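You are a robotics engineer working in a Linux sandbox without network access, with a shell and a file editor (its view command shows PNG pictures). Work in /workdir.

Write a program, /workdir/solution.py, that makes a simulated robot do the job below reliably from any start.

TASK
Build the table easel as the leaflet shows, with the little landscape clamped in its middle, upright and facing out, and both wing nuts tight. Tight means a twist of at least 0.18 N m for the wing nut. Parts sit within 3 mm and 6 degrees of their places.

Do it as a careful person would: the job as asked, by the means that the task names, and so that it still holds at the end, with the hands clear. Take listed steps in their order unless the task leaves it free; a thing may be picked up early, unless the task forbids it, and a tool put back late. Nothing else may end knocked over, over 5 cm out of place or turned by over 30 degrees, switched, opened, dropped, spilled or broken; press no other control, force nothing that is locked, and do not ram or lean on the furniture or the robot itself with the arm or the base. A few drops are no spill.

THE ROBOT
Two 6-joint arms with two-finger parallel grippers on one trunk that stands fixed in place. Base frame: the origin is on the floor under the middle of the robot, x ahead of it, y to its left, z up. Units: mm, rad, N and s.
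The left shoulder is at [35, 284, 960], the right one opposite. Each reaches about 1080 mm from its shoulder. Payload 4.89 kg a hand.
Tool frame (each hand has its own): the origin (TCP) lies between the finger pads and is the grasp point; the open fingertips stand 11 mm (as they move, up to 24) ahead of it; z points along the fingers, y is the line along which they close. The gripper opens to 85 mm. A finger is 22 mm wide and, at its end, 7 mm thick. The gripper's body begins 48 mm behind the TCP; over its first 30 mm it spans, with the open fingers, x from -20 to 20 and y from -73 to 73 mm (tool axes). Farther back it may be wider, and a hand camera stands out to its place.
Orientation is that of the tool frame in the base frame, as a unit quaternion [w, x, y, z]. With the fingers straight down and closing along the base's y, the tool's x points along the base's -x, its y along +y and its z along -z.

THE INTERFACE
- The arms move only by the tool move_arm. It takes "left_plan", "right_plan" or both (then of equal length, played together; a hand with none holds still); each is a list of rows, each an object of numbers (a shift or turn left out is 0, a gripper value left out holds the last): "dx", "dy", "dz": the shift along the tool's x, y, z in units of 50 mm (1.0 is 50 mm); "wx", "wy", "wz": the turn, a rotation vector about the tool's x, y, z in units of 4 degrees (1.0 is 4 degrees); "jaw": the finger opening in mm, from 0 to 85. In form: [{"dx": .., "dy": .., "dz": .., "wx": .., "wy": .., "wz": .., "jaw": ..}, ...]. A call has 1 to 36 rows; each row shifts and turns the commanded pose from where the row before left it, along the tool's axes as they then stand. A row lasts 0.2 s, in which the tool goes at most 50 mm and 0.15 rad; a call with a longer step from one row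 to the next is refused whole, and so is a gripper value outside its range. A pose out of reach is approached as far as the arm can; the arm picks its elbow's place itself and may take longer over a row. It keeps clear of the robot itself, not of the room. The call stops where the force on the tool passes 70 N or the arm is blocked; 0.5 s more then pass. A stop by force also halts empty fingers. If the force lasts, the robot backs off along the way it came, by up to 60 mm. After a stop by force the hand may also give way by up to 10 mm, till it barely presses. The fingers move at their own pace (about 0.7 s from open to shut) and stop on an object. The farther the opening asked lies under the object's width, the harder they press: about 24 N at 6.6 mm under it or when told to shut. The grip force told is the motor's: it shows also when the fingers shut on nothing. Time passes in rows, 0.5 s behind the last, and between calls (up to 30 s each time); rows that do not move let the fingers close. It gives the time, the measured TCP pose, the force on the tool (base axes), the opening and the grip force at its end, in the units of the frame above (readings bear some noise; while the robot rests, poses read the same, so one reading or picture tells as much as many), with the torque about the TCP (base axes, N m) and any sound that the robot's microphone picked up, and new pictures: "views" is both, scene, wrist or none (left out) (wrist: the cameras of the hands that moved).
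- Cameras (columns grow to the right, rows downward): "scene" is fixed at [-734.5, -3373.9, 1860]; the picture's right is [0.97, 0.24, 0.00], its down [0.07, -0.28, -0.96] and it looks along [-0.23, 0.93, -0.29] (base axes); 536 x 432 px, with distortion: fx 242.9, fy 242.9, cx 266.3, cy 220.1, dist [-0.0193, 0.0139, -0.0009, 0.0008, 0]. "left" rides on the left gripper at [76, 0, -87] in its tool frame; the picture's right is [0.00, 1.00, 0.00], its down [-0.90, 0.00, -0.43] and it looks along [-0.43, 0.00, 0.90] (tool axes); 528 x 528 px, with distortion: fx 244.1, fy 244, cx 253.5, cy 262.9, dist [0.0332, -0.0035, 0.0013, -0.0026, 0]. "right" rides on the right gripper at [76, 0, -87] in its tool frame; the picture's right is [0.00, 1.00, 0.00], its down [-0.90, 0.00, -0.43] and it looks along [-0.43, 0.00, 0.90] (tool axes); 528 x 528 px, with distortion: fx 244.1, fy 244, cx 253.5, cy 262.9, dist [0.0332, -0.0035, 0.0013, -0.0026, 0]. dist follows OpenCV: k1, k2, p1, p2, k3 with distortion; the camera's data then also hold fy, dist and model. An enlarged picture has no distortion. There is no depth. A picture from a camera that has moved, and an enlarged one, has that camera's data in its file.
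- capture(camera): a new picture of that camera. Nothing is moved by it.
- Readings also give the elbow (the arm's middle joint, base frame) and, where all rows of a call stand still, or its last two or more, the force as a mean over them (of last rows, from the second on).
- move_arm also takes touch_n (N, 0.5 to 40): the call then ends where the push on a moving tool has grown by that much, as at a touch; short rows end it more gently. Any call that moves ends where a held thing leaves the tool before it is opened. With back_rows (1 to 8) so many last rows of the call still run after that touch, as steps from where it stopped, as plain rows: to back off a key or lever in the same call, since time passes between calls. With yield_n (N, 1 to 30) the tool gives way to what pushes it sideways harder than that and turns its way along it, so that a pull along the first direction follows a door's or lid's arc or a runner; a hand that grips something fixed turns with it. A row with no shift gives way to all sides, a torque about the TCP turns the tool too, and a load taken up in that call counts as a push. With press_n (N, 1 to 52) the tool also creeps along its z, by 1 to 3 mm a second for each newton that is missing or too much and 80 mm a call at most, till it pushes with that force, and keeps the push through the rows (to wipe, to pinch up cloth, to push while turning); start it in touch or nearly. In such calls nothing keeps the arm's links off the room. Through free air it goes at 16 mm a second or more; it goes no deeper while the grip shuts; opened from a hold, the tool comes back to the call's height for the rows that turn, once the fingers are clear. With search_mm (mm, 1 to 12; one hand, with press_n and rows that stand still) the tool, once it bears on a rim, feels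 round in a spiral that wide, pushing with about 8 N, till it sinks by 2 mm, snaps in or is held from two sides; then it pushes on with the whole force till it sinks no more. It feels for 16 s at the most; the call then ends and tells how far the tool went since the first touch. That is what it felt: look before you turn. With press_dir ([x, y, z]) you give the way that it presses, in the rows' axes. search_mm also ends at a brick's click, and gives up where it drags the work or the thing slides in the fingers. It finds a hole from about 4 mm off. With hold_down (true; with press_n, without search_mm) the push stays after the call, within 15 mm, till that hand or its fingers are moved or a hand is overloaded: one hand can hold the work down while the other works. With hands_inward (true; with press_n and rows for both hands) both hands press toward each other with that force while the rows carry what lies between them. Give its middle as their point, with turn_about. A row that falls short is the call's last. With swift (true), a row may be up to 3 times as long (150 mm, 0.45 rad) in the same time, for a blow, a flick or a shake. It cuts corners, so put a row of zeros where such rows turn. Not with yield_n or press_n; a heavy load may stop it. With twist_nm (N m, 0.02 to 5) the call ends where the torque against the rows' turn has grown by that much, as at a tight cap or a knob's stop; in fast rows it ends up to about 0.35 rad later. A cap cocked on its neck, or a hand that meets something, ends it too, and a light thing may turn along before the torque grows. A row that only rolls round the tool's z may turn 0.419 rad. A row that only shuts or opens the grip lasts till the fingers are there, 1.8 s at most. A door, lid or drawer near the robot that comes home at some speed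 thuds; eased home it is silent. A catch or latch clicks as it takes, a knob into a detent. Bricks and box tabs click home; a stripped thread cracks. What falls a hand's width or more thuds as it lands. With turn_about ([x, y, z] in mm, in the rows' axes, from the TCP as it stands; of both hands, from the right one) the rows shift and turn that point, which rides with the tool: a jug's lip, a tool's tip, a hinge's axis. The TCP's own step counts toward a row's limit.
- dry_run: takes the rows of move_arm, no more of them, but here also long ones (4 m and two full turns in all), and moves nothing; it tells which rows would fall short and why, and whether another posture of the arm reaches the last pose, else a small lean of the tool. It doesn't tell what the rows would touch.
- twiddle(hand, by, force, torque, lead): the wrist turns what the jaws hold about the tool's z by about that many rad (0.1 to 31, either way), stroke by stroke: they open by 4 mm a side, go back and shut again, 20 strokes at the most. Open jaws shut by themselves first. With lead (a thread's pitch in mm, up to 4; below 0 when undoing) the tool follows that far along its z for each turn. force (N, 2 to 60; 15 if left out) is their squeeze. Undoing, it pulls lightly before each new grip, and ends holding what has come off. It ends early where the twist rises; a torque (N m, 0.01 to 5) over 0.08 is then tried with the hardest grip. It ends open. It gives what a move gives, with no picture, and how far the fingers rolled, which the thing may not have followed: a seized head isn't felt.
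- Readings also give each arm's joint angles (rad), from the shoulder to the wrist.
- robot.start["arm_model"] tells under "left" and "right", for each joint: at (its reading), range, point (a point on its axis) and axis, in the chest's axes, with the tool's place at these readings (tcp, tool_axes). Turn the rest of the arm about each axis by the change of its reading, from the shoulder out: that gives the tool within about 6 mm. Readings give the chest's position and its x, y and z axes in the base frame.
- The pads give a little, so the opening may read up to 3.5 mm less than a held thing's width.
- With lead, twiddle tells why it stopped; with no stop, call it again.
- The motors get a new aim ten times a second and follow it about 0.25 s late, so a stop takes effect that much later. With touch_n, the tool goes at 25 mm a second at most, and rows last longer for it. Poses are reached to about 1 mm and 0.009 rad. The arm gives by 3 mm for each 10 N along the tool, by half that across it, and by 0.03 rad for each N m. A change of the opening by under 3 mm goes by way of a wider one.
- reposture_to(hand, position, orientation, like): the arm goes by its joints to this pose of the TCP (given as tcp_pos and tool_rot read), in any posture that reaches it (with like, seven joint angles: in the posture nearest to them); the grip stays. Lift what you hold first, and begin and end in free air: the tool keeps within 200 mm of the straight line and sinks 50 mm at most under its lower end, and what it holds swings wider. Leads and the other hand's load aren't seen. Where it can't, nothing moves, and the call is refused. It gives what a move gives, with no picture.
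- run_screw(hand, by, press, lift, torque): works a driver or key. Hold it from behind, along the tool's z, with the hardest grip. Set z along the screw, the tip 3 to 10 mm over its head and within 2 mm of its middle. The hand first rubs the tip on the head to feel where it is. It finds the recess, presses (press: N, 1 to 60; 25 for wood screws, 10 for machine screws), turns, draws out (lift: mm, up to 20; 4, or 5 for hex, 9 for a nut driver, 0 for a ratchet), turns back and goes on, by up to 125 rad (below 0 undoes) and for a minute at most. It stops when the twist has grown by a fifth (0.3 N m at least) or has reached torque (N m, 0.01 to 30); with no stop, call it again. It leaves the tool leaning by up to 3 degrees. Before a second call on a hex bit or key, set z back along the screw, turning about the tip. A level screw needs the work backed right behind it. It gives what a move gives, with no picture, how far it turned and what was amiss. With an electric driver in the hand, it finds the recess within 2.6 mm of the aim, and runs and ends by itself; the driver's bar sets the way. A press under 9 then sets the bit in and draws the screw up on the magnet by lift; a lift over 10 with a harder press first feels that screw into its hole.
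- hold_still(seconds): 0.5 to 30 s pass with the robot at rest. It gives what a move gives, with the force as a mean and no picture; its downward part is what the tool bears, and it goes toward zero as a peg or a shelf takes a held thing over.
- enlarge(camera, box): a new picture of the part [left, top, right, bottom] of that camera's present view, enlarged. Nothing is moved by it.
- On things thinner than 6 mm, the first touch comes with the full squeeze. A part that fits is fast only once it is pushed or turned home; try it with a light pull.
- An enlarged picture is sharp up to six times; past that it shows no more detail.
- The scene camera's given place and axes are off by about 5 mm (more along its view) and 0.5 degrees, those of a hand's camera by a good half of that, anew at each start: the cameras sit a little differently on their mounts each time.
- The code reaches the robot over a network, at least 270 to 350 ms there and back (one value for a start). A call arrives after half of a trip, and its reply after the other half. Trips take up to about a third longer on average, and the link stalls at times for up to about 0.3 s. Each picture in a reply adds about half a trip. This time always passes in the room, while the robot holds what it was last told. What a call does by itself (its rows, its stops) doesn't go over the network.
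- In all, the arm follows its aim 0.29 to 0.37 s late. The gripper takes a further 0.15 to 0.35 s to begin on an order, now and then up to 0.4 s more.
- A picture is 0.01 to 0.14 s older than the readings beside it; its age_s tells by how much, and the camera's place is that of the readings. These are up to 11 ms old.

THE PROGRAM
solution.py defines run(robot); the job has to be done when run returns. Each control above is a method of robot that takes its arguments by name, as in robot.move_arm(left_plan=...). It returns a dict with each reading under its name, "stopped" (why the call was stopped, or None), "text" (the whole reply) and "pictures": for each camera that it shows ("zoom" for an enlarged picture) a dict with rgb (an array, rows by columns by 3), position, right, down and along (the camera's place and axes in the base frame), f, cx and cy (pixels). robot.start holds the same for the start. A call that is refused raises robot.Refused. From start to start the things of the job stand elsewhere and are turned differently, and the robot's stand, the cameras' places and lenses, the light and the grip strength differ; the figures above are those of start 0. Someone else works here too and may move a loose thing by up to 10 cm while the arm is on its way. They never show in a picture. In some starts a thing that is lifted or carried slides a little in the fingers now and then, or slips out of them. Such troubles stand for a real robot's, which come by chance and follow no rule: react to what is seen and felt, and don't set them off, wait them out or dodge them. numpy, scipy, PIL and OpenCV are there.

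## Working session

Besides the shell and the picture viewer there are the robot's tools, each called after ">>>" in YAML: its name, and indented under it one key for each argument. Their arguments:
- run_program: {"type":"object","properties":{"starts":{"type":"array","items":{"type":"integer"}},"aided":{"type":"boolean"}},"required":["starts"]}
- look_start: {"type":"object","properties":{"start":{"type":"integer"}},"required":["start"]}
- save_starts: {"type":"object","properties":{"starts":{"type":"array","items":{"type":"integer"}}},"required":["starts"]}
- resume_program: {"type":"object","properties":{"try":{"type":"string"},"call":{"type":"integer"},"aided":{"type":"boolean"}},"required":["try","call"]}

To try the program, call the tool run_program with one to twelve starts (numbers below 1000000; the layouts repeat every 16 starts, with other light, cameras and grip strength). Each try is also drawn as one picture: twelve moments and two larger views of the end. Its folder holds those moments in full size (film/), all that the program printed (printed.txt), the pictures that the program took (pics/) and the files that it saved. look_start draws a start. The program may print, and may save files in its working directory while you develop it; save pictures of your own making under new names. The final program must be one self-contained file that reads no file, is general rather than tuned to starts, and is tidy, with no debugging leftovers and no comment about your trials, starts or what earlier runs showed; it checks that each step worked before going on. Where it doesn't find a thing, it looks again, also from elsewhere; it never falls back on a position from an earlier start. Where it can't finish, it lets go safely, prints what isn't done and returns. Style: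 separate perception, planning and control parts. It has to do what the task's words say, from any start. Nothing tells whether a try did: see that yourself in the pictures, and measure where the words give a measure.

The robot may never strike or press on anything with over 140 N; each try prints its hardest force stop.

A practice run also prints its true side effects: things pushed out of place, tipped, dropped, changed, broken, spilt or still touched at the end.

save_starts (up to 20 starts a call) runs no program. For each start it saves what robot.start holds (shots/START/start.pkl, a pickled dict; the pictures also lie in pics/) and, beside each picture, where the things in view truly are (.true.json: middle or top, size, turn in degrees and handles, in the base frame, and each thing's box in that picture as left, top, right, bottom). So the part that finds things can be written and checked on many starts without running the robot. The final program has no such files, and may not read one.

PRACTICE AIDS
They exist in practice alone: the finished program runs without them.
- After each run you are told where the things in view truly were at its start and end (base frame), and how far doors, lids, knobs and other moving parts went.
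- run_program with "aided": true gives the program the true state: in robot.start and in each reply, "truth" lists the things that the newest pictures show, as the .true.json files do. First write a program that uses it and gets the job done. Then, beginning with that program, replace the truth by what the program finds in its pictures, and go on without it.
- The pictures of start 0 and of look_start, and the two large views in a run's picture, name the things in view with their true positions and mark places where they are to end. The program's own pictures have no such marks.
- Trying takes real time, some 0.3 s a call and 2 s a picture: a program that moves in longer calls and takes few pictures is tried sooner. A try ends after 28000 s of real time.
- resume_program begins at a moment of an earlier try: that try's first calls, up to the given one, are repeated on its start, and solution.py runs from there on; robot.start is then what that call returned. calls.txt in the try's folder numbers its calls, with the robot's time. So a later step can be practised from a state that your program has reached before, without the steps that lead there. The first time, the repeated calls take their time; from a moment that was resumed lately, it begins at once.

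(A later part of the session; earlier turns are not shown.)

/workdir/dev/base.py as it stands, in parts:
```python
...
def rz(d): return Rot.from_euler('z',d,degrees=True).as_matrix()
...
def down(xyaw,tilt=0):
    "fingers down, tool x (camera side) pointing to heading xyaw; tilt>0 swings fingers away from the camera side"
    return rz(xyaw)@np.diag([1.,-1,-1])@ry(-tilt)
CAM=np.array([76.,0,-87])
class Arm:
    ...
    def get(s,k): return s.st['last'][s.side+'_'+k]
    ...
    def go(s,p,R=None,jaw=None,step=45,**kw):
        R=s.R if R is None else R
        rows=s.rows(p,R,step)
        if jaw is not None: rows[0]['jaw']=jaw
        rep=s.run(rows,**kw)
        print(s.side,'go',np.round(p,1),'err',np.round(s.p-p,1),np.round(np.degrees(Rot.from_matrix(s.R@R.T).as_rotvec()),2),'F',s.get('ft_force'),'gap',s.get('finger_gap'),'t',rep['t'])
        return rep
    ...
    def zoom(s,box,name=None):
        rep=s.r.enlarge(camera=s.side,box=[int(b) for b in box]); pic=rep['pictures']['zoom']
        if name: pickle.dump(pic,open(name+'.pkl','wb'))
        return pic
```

>>> run_program:
  starts: [0]
  aided: true

```text
start 0: the program ran to its end; ended at 8 s after 12 calls; force stops 0; side effects: none; picture: runs/003_start0/film.png
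truly, at the start (base frame, mm): easel base middle [694.0, 40.0, 741.0], turned -40.0 degrees; easel upright middle [537.0, 112.0, 727.0], turned -49.0 degrees; easel upright middle [448.0, 138.0, 727.0], turned -44.0 degrees; dark easel ledge middle [562.0, -71.0, 735.0], turned -30.0 degrees; little landscape middle [897.0, -72.0, 791.0], turned -56.0 degrees; pale easel clamp middle [802.0, -156.0, 732.0], turned -43.0 degrees; head rail middle [703.0, -225.0, 727.0], turned -51.0 degrees; wing nut middle [898.0, -264.0, 729.0], turned 57.0 degrees; wing nut middle [902.0, -197.0, 729.0], turned 46.0 degrees; brass thumb nut middle [829.0, -349.0, 735.0], turned -45.0 degrees; brass thumb nut middle [866.0, -387.0, 735.0], turned -45.0 degrees; leaflet middle [886.0, 231.0, 853.0], turned -47.0 degrees; fittings board middle [885.0, -406.0, 728.0], turned -45.0 degrees; fibre washer middle [903.0, -424.0, 739.0], turned -45.0 degrees; orange oil study middle [965.0, -348.0, 776.0], turned -45.0 degrees; fibre washer middle [938.0, -459.0, 739.0], turned -45.0 degrees
truly, at the end (base frame, mm): easel base middle [694.0, 40.0, 741.0], turned -40.0 degrees; easel upright middle [537.0, 112.0, 727.0], turned -49.0 degrees; dark easel ledge middle [562.0, -71.0, 735.0], turned -30.0 degrees; little landscape middle [897.0, -72.0, 791.0], turned -56.0 degrees; pale easel clamp middle [802.0, -156.0, 732.0], turned -43.0 degrees; head rail middle [703.0, -225.0, 727.0], turned -51.0 degrees; wing nut middle [898.0, -264.0, 729.0], turned 57.0 degrees; wing nut middle [902.0, -197.0, 729.0], turned 46.0 degrees; leaflet middle [886.0, 231.0, 853.0], turned -47.0 degrees; brass thumb nut middle [829.0, -349.0, 735.0], turned -45.0 degrees; brass thumb nut middle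 [866.0, -387.0, 735.0], turned -45.0 degrees; canvas holder middle [897.0, -72.0, 730.0], turned -56.0 degrees; fittings board middle [885.0, -406.0, 728.0], turned -45.0 degrees; fibre washer middle [903.0, -424.0, 739.0], turned -45.0 degrees; orange oil study middle [965.0, -348.0, 776.0], turned -45.0 degrees; fibre washer middle [938.0, -459.0, 739.0], turned -45.0 degrees
562.0, -71.0, 735.0], 'size': [200.0, 53.0, 30.0], 'yaw': -30.0, 'tilt': 0, 'foot_top_z': [720.0, 750.0]}, {'name': 'little landscape', 'centre': [897.0, -72.0, 791.0], 'size': [180.0, 16.0, 130.0], 'yaw': -56.0, 'tilt': 0, 'foot_top_z': [726.0, 856.0]}, {'name': 'pale easel clamp', 'centre': [802.0, -156.0, 732.0], 'size': [150.0, 53.0, 24.0], 'yaw': -43.0, 'tilt': 0, 'foot_top_z': [720.0, 744.0]}, {'name': 'head rail', 'centre': [703.0, -225.0, 727.0], 'size': [150.0, 24.0, 14.0], 'yaw': -51.0, 'tilt': 0, 'foot_top_z': [720.0, 734.0]}, {'name': 'wing nut', 'centre': [898.0, -264.0, 729.0], 'size': [39.0, 15.0, 19.0], 'yaw': 57.0, 'tilt': 0, 'foot_top_z': [720.0, 739.0]}, {'name': 'wing nut', 'centre': [902.0, -197.0, 729.0], 'size': [39.0, 15.0, 19.0], 'yaw': 46.0, 'tilt': 0, 'foot_top_z': [720.0, 739.0]}, {'name': 'leaflet', 'centre': [886.0, 231.0, 853.0], 'size': [420.0, 193.0, 265.0], 'yaw': -47.0, 'tilt': 0, 'foot_top_z': [720.0, 985.0]}, {'name': 'brass thumb nut', 'centre': [829.0, -349.0, 735.0], 'size': [26.0, 26.0, 15.0], 'yaw': -45.0, 'tilt': 0, 'foot_top_z': [728.0, 743.0]}, {'name': 'brass thumb nut', 'centre': [866.0, -387.0, 735.0], 'size': [26.0, 26.0, 15.0], 'yaw': -45.0, 'tilt': 0, 'foot_top_z': [728.0, 743.0]}, {'name': 'canvas holder', 'centre': [897.0, -72.0, 730.0], 'size': [90.0, 52.0, 20.0], 'yaw': -56.0, 'tilt': 0, 'foot_top_z': [720.0, 740.0]}, {'name': 'fittings board',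 'centre': [885.0, -406.0, 728.0], 'size': [200.0, 56.0, 17.0], 'yaw': -45.0, 'tilt': 0, 'foot_top_z': [720.0, 737.0]}, {'name': 'fibre washer', 'centre': [903.0, -424.0, 739.0], 'size': [24.0, 24.0, 4.0], 'yaw': -45.0, 'tilt': 0, 'foot_top_z': [737.0, 741.0]}, {'name': 'orange oil study', 'centre': [965.0, -348.0, 776.0], 'size': [150.0, 4.0, 100.0], 'yaw': -45.0, 'tilt': 2, 'foot_top_z': [726.0, 826.0]}, {'name': 'fibre washer', 'centre': [938.0, -459.0, 739.0], 'size': [24.0, 24.0, 4.0], 'yaw': -45.0, 'tilt': 0, 'foot_top_z': [737.0, 741.0]}]}
{'position': array([ 667. ,   27.9, 1052.5]), 'right': array([-6.803e-01,  7.329e-01, -3.000e-04]), 'down': array([0.2445, 0.2273, 0.9426]), 'along': array([ 0.6909,  0.6412, -0.3339]), 'f': 435.4, 'cx': 268.7, 'cy': 382.1, 'age_s': 0.084, 'rgb': (528, 528, 3)}
{'position': array([ 667. ,   27.9, 1052.5]), 'right': array([-6.803e-01,  7.329e-01, -2.000e-04]), 'down': array([0.2446, 0.2274, 0.9426]), 'along': array([ 0.6909,  0.6412, -0.334 ]), 'f': 1079.7, 'cx': -246.8, 'cy': 101.3, 'age_s': 0.092, 'rgb': (528, 528, 3)}
```

```bash
cd /workdir; ls -R runs/003_start0 | head -60; cat runs/003_start0/calls.txt; head -c 1500 runs/003_start0/printed.txt
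```

```text
runs/003_start0:
calls.txt
film
film.png
pics
printed.txt
solution.py

runs/003_start0/film:
00_0s.png
01_0s.png
02_0s.png
03_5s.png
04_5s.png
05_5s.png
06_5s.png
07_5s.png
08_5s.png
09_8s.png
10_8s.png
11_8s.png

runs/003_start0/pics:
000_left.json
000_left.png
000_right.json
000_right.png
000_scene.json
000_scene.png
002_left.json
002_left.png
003_zoom.json
003_zoom.png
004_zoom.json
004_zoom.png
005_zoom.json
005_zoom.png
006_zoom.json
006_zoom.png
007_zoom.json
007_zoom.png
009_zoom.json
009_zoom.png
010_zoom.json
010_zoom.png
011_zoom.json
011_zoom.png
012_zoom.json
012_zoom.png
013_zoom.json
013_zoom.png
1 2.5 s move_arm
2 2.9 s capture
3 3.4 s enlarge
4 3.8 s enlarge
5 4.3 s enlarge
6 4.7 s enlarge
7 5.2 s enlarge
8 5.7 s enlarge
9 6.1 s enlarge
10 6.5 s enlarge
11 7.0 s enlarge
12 7.4 s enlarge
left go [ 751.   105.  1045.2] err [ 1.3  0.8 -0.3] [ 0.05 -0.12 -0.06] F [-0.2, -0.2, -0.9] gap 85.4 t 2.5
{'stopped': None, 'text': 'taken', 'taken': '', 'truth': [{'name': 'easel base', 'centre': [694.0, 40.0, 741.0], 'size': [208.0, 180.0, 42.0], 'yaw': -40.0, 'tilt': 0, 'foot_top_z': [720.0, 762.0]}, {'name': 'easel upright', 'centre': [537.0, 112.0, 727.0], 'size': [32.0, 14.0, 267.0], 'yaw': -49.0, 'tilt': 90, 'foot_top_z': [720.0, 734.0]}, {'name': 'dark easel ledge', 'centre': [562.0, -71.0, 735.0], 'size': [200.0, 53.0, 30.0], 'yaw': -30.0, 'tilt': 0, 'foot_top_z': [720.0, 750.0]}, {'name': 'little landscape', 'centre': [897.0, -72.0, 791.0], 'size': [180.0, 16.0, 130.0], 'yaw': -56.0, 'tilt': 0, 'foot_top_z': [726.0, 856.0]}, {'name': 'pale easel clamp', 'centre': [802.0, -156.0, 732.0], 'size': [150.0, 53.0, 24.0], 'yaw': -43.0, 'tilt': 0, 'foot_top_z': [720.0, 744.0]}, {'name': 'head rail', 'centre': [703.0, -225.0, 727.0], 'size': [150.0, 24.0, 14.0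], 'yaw': -51.0, 'tilt': 0, 'foot_top_z': [720.0, 734.0]}, {'name': 'wing nut', 'centre': [898.0, -264.0, 729.0], 'size': [39.0, 15.0, 19.0], 'yaw': 57.0, 'tilt': 0, 'foot_top_z': [720.0, 739.0]}, {'name': 'wing nut', 'centre': [902.0, -197.0, 729.0], 'size': [39.0, 15.0, 19.0], 'yaw': 46.0, 'tilt': 0, 'foot_top_z': [720.0, 739.0]}, {'name': 'leaflet', 'centre': [886.0, 231.0, 853.0], 'size': [420.0, 193.0, 265.0], 'yaw': -47.0, 'tilt': 0, 'foot_top_z': [720.0, 985.0]}, {'name': 'brass thumb nut', 'centre': [829.0, -3
```

View /workdir/runs/003_start0/film.png

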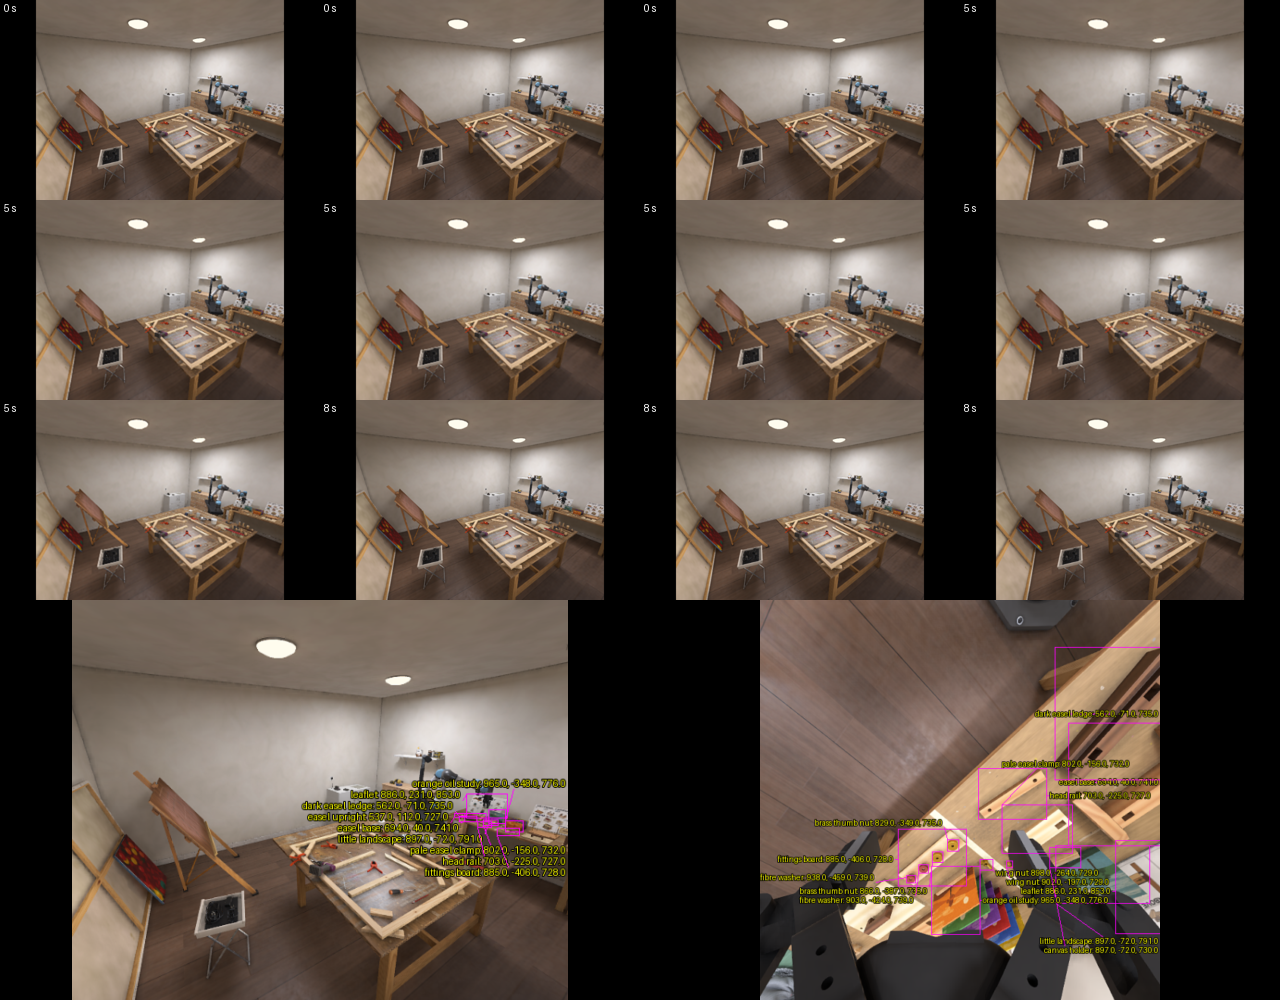

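```bash
cd /workdir; python3 -c "
import cv2,numpy as np
a=cv2.imread('runs/003_start0/pics/002_left.png');b=cv2.imread('runs/003_start0/pics/003_zoom.png')
cv2.imwrite('pics/t.png',cv2.resize(np.hstack([a,b])[::-1,::-1],None,fx=1.6,fy=1.6,interpolation=cv2.INTER_CUBIC))
"
```

```text
(no output)
```

View /workdir/pics/t.png

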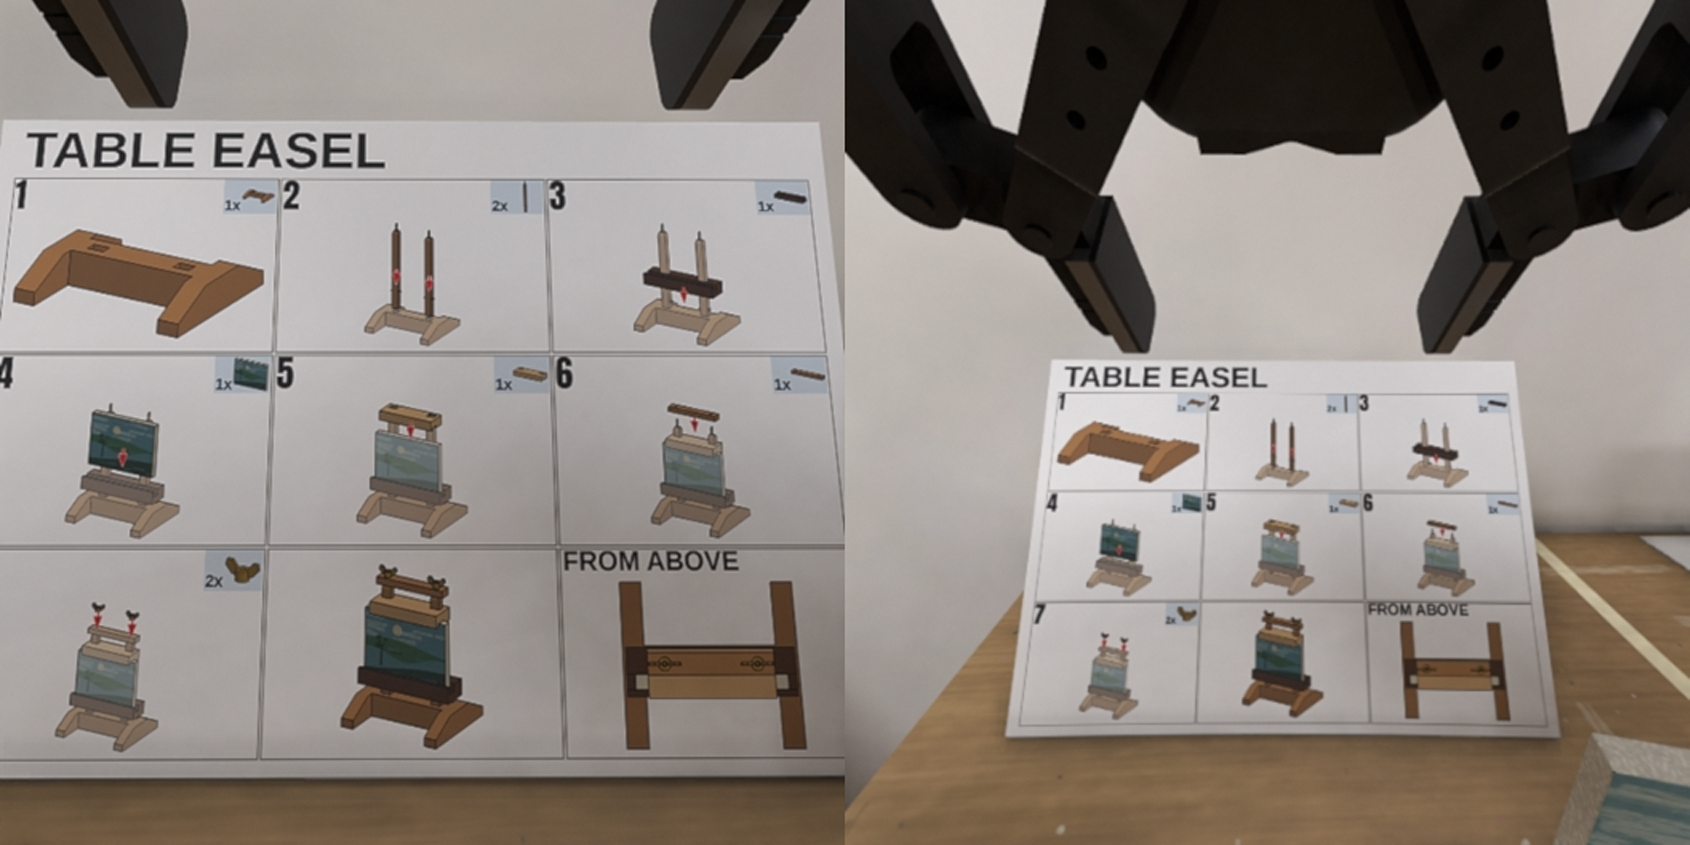

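```bash
cd /workdir; python3 -c "
import cv2,numpy as np
ims=[cv2.imread('runs/003_start0/pics/%03d_zoom.png'%i) for i in (4,5,6,7,9,10,11,12,13)]
M=np.vstack([np.hstack(ims[r*3:r*3+3]) for r in range(3)])[::-1,::-1]
cv2.imwrite('pics/t.png',M)
"
```

```text
(no output)
```

View /workdir/pics/t.png

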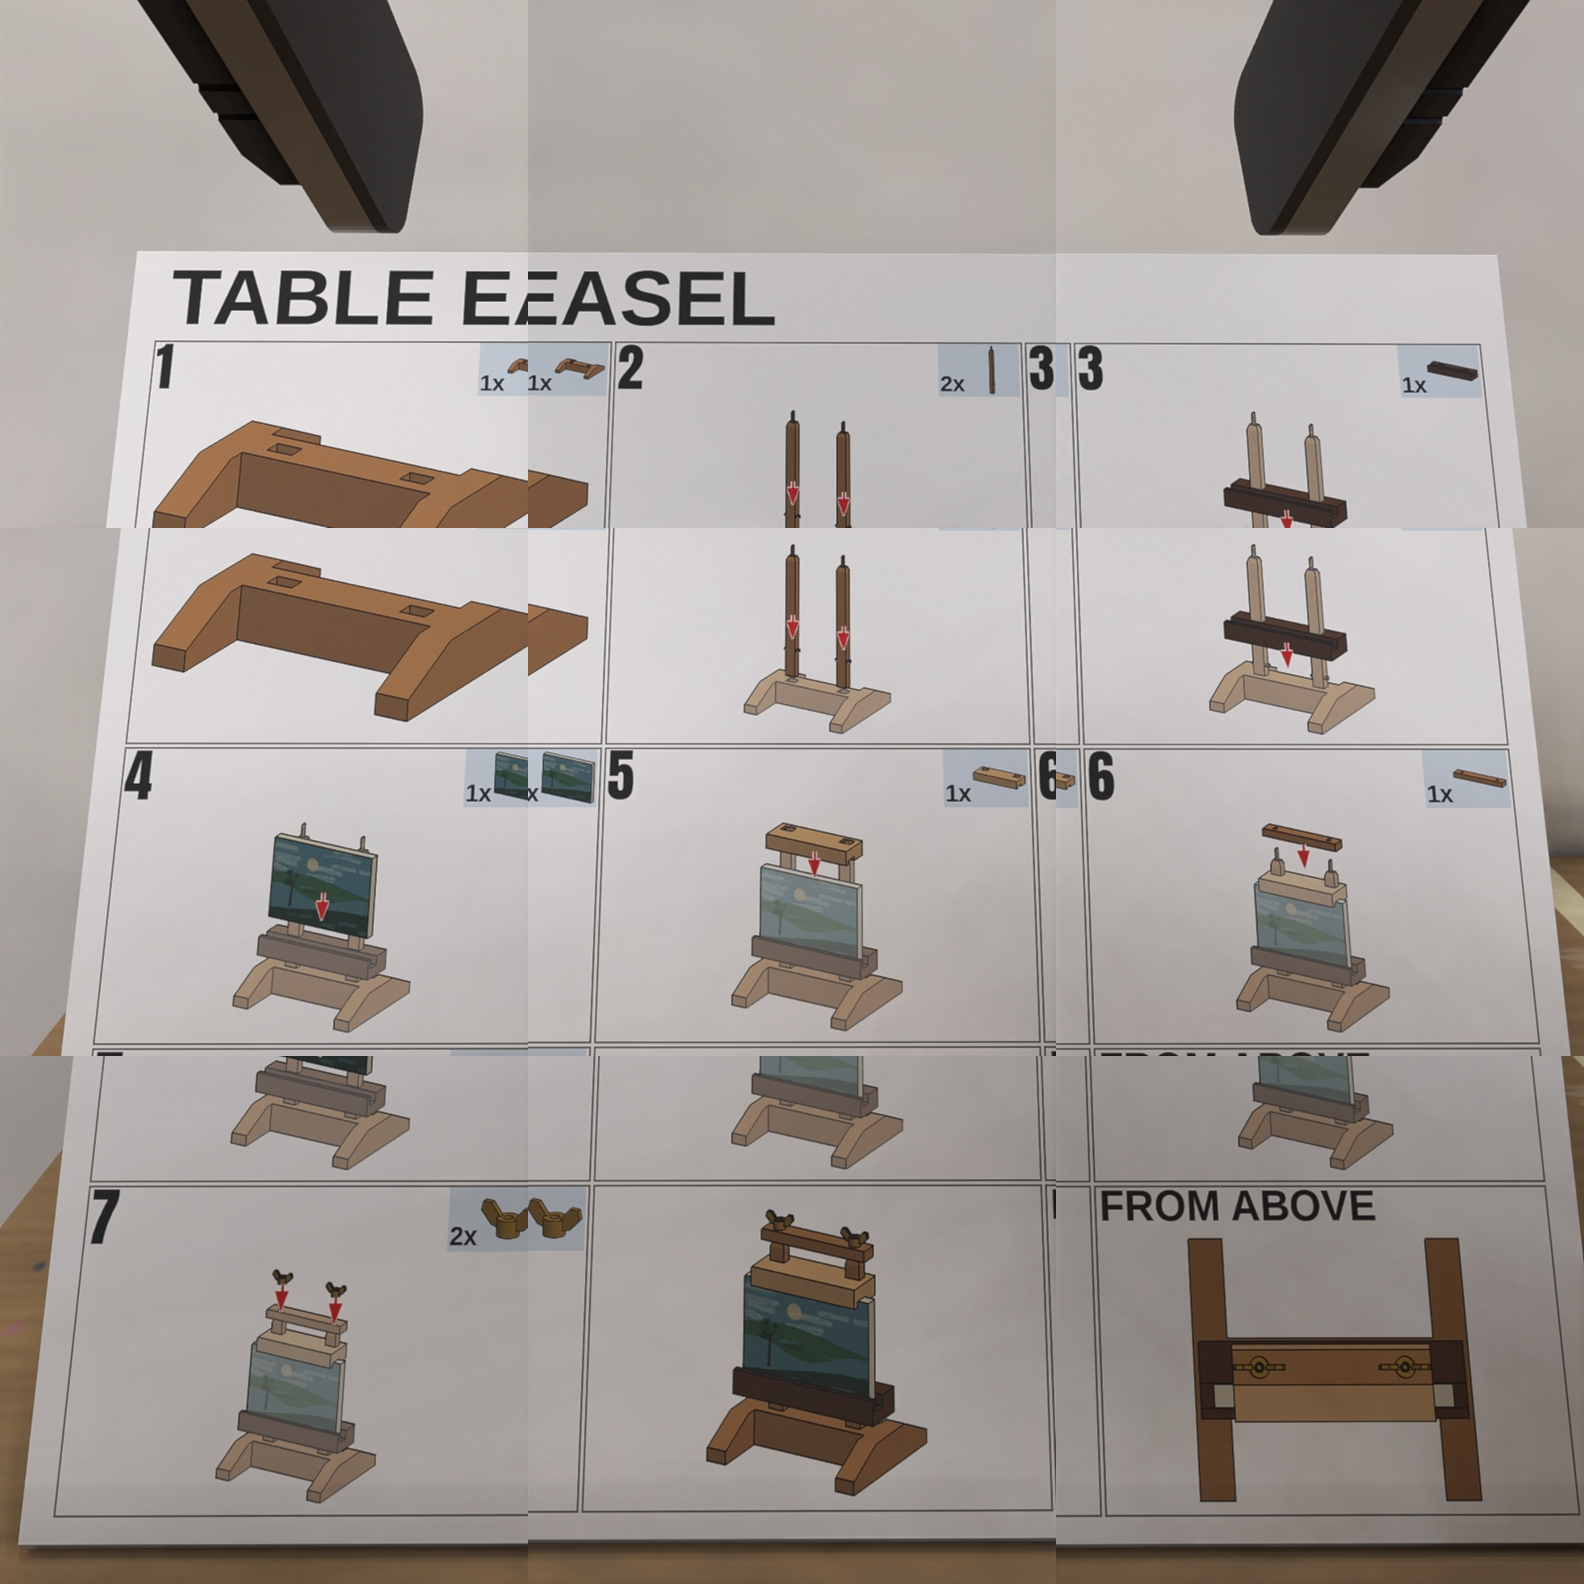

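```bash
cd /workdir; cat >> dev/base.py <<'E'

RC=np.array([[0,1,0],[-0.9035,0,-0.4286],[-0.4286,0,0.9035]])
def proj(pic,P):
    Rm=np.array([pic['right'],pic['down'],pic['along']]); q=(np.atleast_2d(P)-pic['position'])@Rm.T
    x=q[:,0]/q[:,2]; y=q[:,1]/q[:,2]
    if 'dist' in pic:
        k1,k2,p1,p2,k3=pic['dist']; r2=x*x+y*y; g=1+k1*r2+k2*r2*r2
        x,y=x*g+2*p1*x*y+p2*(r2+2*x*x),y*g+p1*(r2+2*y*y)+2*p2*x*y
    return np.c_[pic['f']*x+pic['cx'],pic.get('fy',pic['f'])*y+pic['cy']]
def zoom_at(A,P,half,name=None):
    pic=dict(A.r.start['pictures'][A.side]); R=A.R
    pic['position']=A.p+R@CAM; M=RC@R.T; pic['right'],pic['down'],pic['along']=M
    u=proj(pic,np.array(P,float))[0]; d=(np.array(P)-pic['position'])@M[2]; h=max(44,pic['f']*half/d)
    h=min(h,263); u=np.clip(u,h,527-h)
    return A.zoom([u[0]-h,u[1]-h,u[0]+h,u[1]+h],name)
def look(A,P,xyaw,dist,lean=0):
    "camera at dist from P, line of sight leaning by lean degrees from the vertical, from the heading xyaw"
    d=rz(xyaw)@np.array([math.sin(math.radians(lean)),0,math.cos(math.radians(lean))])
    R=down(xyaw,max(0,lean-15))
    A.go(np.array(P)+dist*d-R@CAM,R)
def frame(c,yaw): return lambda x,y,z: np.array([c[0],c[1],720.])+rz(yaw)@np.array([x,y,z],float)
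E
cat > dev/e2.py <<'E'
def run(robot):
    st={'last':robot.start}
    L=Arm(robot,'left',st); Rr=Arm(robot,'right',st)
    B=frame((694,40),-40)
    look(L,B(0,0,42),-130,210); zoom_at(L,B(0,0,30),125,'base_top'); zoom_at(L,B(-50,0,42),30,'base_m1'); zoom_at(L,B(50,0,42),30,'base_m2')
    look(L,B(0,0,20),-220,260,62); zoom_at(L,B(0,0,20),130,'base_side'); zoom_at(L,B(-50,0,42),30,'base_m1s')
    U=frame((537,112),-49)
    look(L,U(0,0,14),-139,260); zoom_at(L,U(0,0,14),140,'up_all')
    look(L,U(0,110,14),-139,170); zoom_at(L,U(0,110,14),30,'up_top')
    look(L,U(0,-100,14),-139,170); zoom_at(L,U(0,-100,14),45,'up_foot')
    look(L,U(0,-100,14),-229,220,60); zoom_at(L,U(0,-100,7),45,'up_foot_s'); zoom_at(L,U(0,110,7),40,'up_top_s')
    D=frame((562,-71),-30)
    look(L,D(0,0,30),-120,210); zoom_at(L,D(0,0,30),115,'ledge_top'); zoom_at(L,D(-50,10,30),38,'ledge_h')
    look(L,D(-100,0,15),-210,230,62); zoom_at(L,D(-90,0,15),45,'ledge_end')
    L.go([500,300,1050],down(180))
    C=frame((802,-156),-43)
    Rr.go(Rr.p+[0,0,30])
    look(Rr,C(0,0,24),-133,240); zoom_at(Rr,C(0,0,24),90,'clamp_top'); zoom_at(Rr,C(50,10,24),38,'clamp_h')
    look(Rr,C(-75,0,12),-223,230,62); zoom_at(Rr,C(-70,0,12),45,'clamp_end')
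    H=frame((703,-225),-51)
    look(Rr,H(0,0,14),-141,200); zoom_at(Rr,H(0,0,14),90,'rail_top'); zoom_at(Rr,H(50,0,14),30,'rail_h')
    N=frame((898,-264),57)
    look(Rr,N(0,0,10),-123,260,10); zoom_at(Rr,N(0,0,10),30,'nut_top')
    look(Rr,N(0,0,10),-213,260,50); zoom_at(Rr,N(0,0,10),30,'nut_side')
    K=frame((897,-72),-56)
    look(Rr,K(0,0,70),-146,300,50); zoom_at(Rr,K(0,0,70),120,'canvas_front')
E
cat dev/base.py dev/e2.py > solution.py
```

```text
(no output)
```

>>> run_program:
  starts: [0]

```text
start 0: the program ran to its end; ended at 56 s after 37 calls; force stops 0; side effects: none; picture: runs/004_start0/film.png
truly, at the start (base frame, mm): easel base middle [694.0, 40.0, 741.0], turned -40.0 degrees; easel upright middle [537.0, 112.0, 727.0], turned -49.0 degrees; easel upright middle [448.0, 138.0, 727.0], turned -44.0 degrees; dark easel ledge middle [562.0, -71.0, 735.0], turned -30.0 degrees; little landscape middle [897.0, -72.0, 791.0], turned -56.0 degrees; pale easel clamp middle [802.0, -156.0, 732.0], turned -43.0 degrees; head rail middle [703.0, -225.0, 727.0], turned -51.0 degrees; wing nut middle [898.0, -264.0, 729.0], turned 57.0 degrees; wing nut middle [902.0, -197.0, 729.0], turned 46.0 degrees; brass thumb nut middle [829.0, -349.0, 735.0], turned -45.0 degrees; brass thumb nut middle [866.0, -387.0, 735.0], turned -45.0 degrees; leaflet middle [886.0, 231.0, 853.0], turned -47.0 degrees; fittings board middle [885.0, -406.0, 728.0], turned -45.0 degrees; fibre washer middle [903.0, -424.0, 739.0], turned -45.0 degrees; orange oil study middle [965.0, -348.0, 776.0], turned -45.0 degrees; fibre washer middle [938.0, -459.0, 739.0], turned -45.0 degrees
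truly, at the end (base frame, mm): easel base middle [694.0, 40.0, 741.0], turned -40.0 degrees; easel upright middle [537.0, 112.0, 727.0], turned -49.0 degrees; easel upright middle [448.0, 138.0, 727.0], turned -44.0 degrees; dark easel ledge middle [562.0, -71.0, 735.0], turned -30.0 degrees; little landscape middle [897.0, -72.0, 791.0], turned -56.0 degrees; pale easel clamp middle [802.0, -156.0, 732.0], turned -43.0 degrees; head rail middle [703.0, -225.0, 727.0], turned -51.0 degrees; wing nut middle [898.0, -264.0, 729.0], turned 57.0 degrees; wing nut middle [902.0, -197.0, 729.0], turned 46.0 degrees; canvas holder middle [897.0, -72.0, 730.0], turned -56.0 degrees; brass thumb nut middle [829.0, -349.0, 735.0], turned -45.0 degrees; green oil study middle [990.0, -322.0, 776.0], turned -45.0 degrees; orange oil study middle [965.0, -348.0, 776.0], turned -45.0 degrees; purple oil study middle [1015.0, -297.0, 776.0], turned -45.0 degrees; red oil study middle [1041.0, -272.0, 776.0], turned -45.0 degrees; brass thumb nut middle [866.0, -387.0, 735.0], turned -45.0 degrees
left go [742.9  98.2 885. ] err [ 2.3 -0.5 -0.9] [-0.05  0.1   0.16] F [-0.2, -0.3, -1.0] gap 85.4 t 2.4
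left go [606.6 113.3 858.3] err [-3.   0.7  2. ] [ 0.05 -0.04 -0.  ] F [-0.1, -1.0, -0.5] gap 85.4 t 7.3
left go [594.4 161.9 907. ] err [ 0.9  0.4 -1.5] [-0.04  0.11 -0.14] F [0.1, 0.2, 0.0] gap 85.4 t 11.7
left go [677.4 234.  817. ] err [0.3 1.4 1.4] [-0.19  0.17 -0.14] F [0.1, 0.1, -0.4] gap 85.4 t 13.9
left go [518.9  96.3 817. ] err [-1.9 -0.5 -1.9] [ 0.27 -0.39 -0.14] F [-0.1, -0.5, -0.4] gap 85.4 t 16.3
left go [412.1 103.2 836.2] err [ 1.6 -0.9 -0. ] [0.22 0.27 0.33] F [-0.6, 0.6, -0.3] gap 85.4 t 20.4
left go [600.   -5.2 873. ] err [ 1.4 -1.9  1.6] [-0.1  -0.06  0.  ] F [1.0, -0.2, 0.2] gap 85.4 t 25.2
left go [399.5  22.8 839.2] err [-1.7  2.  -1.3] [-0.2   0.03 -0.07] F [-1.1, 0.5, -0.2] gap 85.4 t 29.7
left go [ 500  300 1050] err [-1.2 -1.6  1.8] [-0.23 -0.11  0.11] F [0.2, 0.7, 0.1] gap 85.4 t 33.0
right go [ 617.4 -355.2 1033.5] err [-0.4  1.  -1.7] [0. 0. 0.] F [-0.2, 0.2, 0.1] gap 85.3 t 34.1
right go [ 853.8 -100.4  897. ] err [ 1.5 -0.6  1.5] [-0.11 -0.05  0.13] F [-0.3, 0.0, -0.4] gap 85.3 t 37.1
right go [683.1 -45.1 836.2] err [-2.4  0.8  0.3] [ 0.2  -0.21  0.01] F [0.2, -0.6, -0.1] gap 85.3 t 41.6
right go [ 762.1 -177.2  847. ] err [ 1.8 -1.1 -0.2] [-0.15  0.07 -0.21] F [0.4, -0.5, -0.3] gap 85.3 t 45.5
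right go [ 914.8 -238.1  899.1] err [ 0.9  1.4 -0.2] [ 0.08  0.57 -0.13] F [-0.7, -0.6, 0.3] gap 85.3 t 48.2
right go [ 825.  -216.6  869.5] err [-0.9 -1.5 -0.2] [-0.25 -0.51  0.07] F [-0.3, 0.1, 0.1] gap 85.3 t 52.0
right go [ 799.5 -137.8  955.2] err [ 0.4 -0.3 -0.7] [ 0.34 -0.1   0.24] F [0.0, 0.1, 0.8] gap 85.3 t 55.3
```

```bash
cd /workdir; cat > dev/mont.py <<'E'
import sys,pickle,cv2,numpy as np,glob,json,os
def load(f):
    if f.endswith('.pkl'): return pickle.load(open(f,'rb'))['rgb'][...,::-1].copy()
    return cv2.imread(f)
def mont(ims,cols,out,size=528,names=None):
    T=[]
    for k,i in enumerate(ims):
        s=size/max(i.shape[:2]); i=cv2.resize(i,None,fx=s,fy=s,interpolation=cv2.INTER_AREA if s<1 else cv2.INTER_CUBIC)
        t=np.zeros((size,size,3),np.uint8); t[:i.shape[0],:i.shape[1]]=i[:size,:size]
        if names: cv2.putText(t,names[k],(4,16),0,0.55,(255,255,0),1,cv2.LINE_AA)
        T.append(t)
    while len(T)%cols: T.append(np.zeros_like(T[0]))
    cv2.imwrite(out,np.vstack([np.hstack(T[r:r+cols]) for r in range(0,len(T),cols)]))
if __name__=='__main__':
    cols=int(sys.argv[1]); size=int(sys.argv[2]); fs=sys.argv[3:]
    mont([load(f) for f in fs],cols,'/workdir/pics/t.png',size,[os.path.basename(f)[:-4] for f in fs])
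E
cd runs/004_start0; ls; python3 ../../dev/mont.py 3 528 base_top.pkl base_m1.pkl base_side.pkl base_m1s.pkl up_all.pkl up_top.pkl up_foot.pkl up_foot_s.pkl up_top_s.pkl; cp ../../pics/t.png ../../pics/t2.png; python3 ../../dev/mont.py 4 480 ledge_top.pkl ledge_h.pkl ledge_end.pkl clamp_top.pkl clamp_h.pkl clamp_end.pkl rail_top.pkl rail_h.pkl nut_top.pkl nut_side.pkl canvas_front.pkl
```

```text
base_m1.pkl
base_m1s.pkl
base_m2.pkl
base_side.pkl
base_top.pkl
calls.txt
canvas_front.pkl
clamp_end.pkl
clamp_h.pkl
clamp_top.pkl
film
film.png
ledge_end.pkl
ledge_h.pkl
ledge_top.pkl
nut_side.pkl
nut_top.pkl
pics
printed.txt
rail_h.pkl
rail_top.pkl
solution.py
up_all.pkl
up_foot.pkl
up_foot_s.pkl
up_top.pkl
up_top_s.pkl
```

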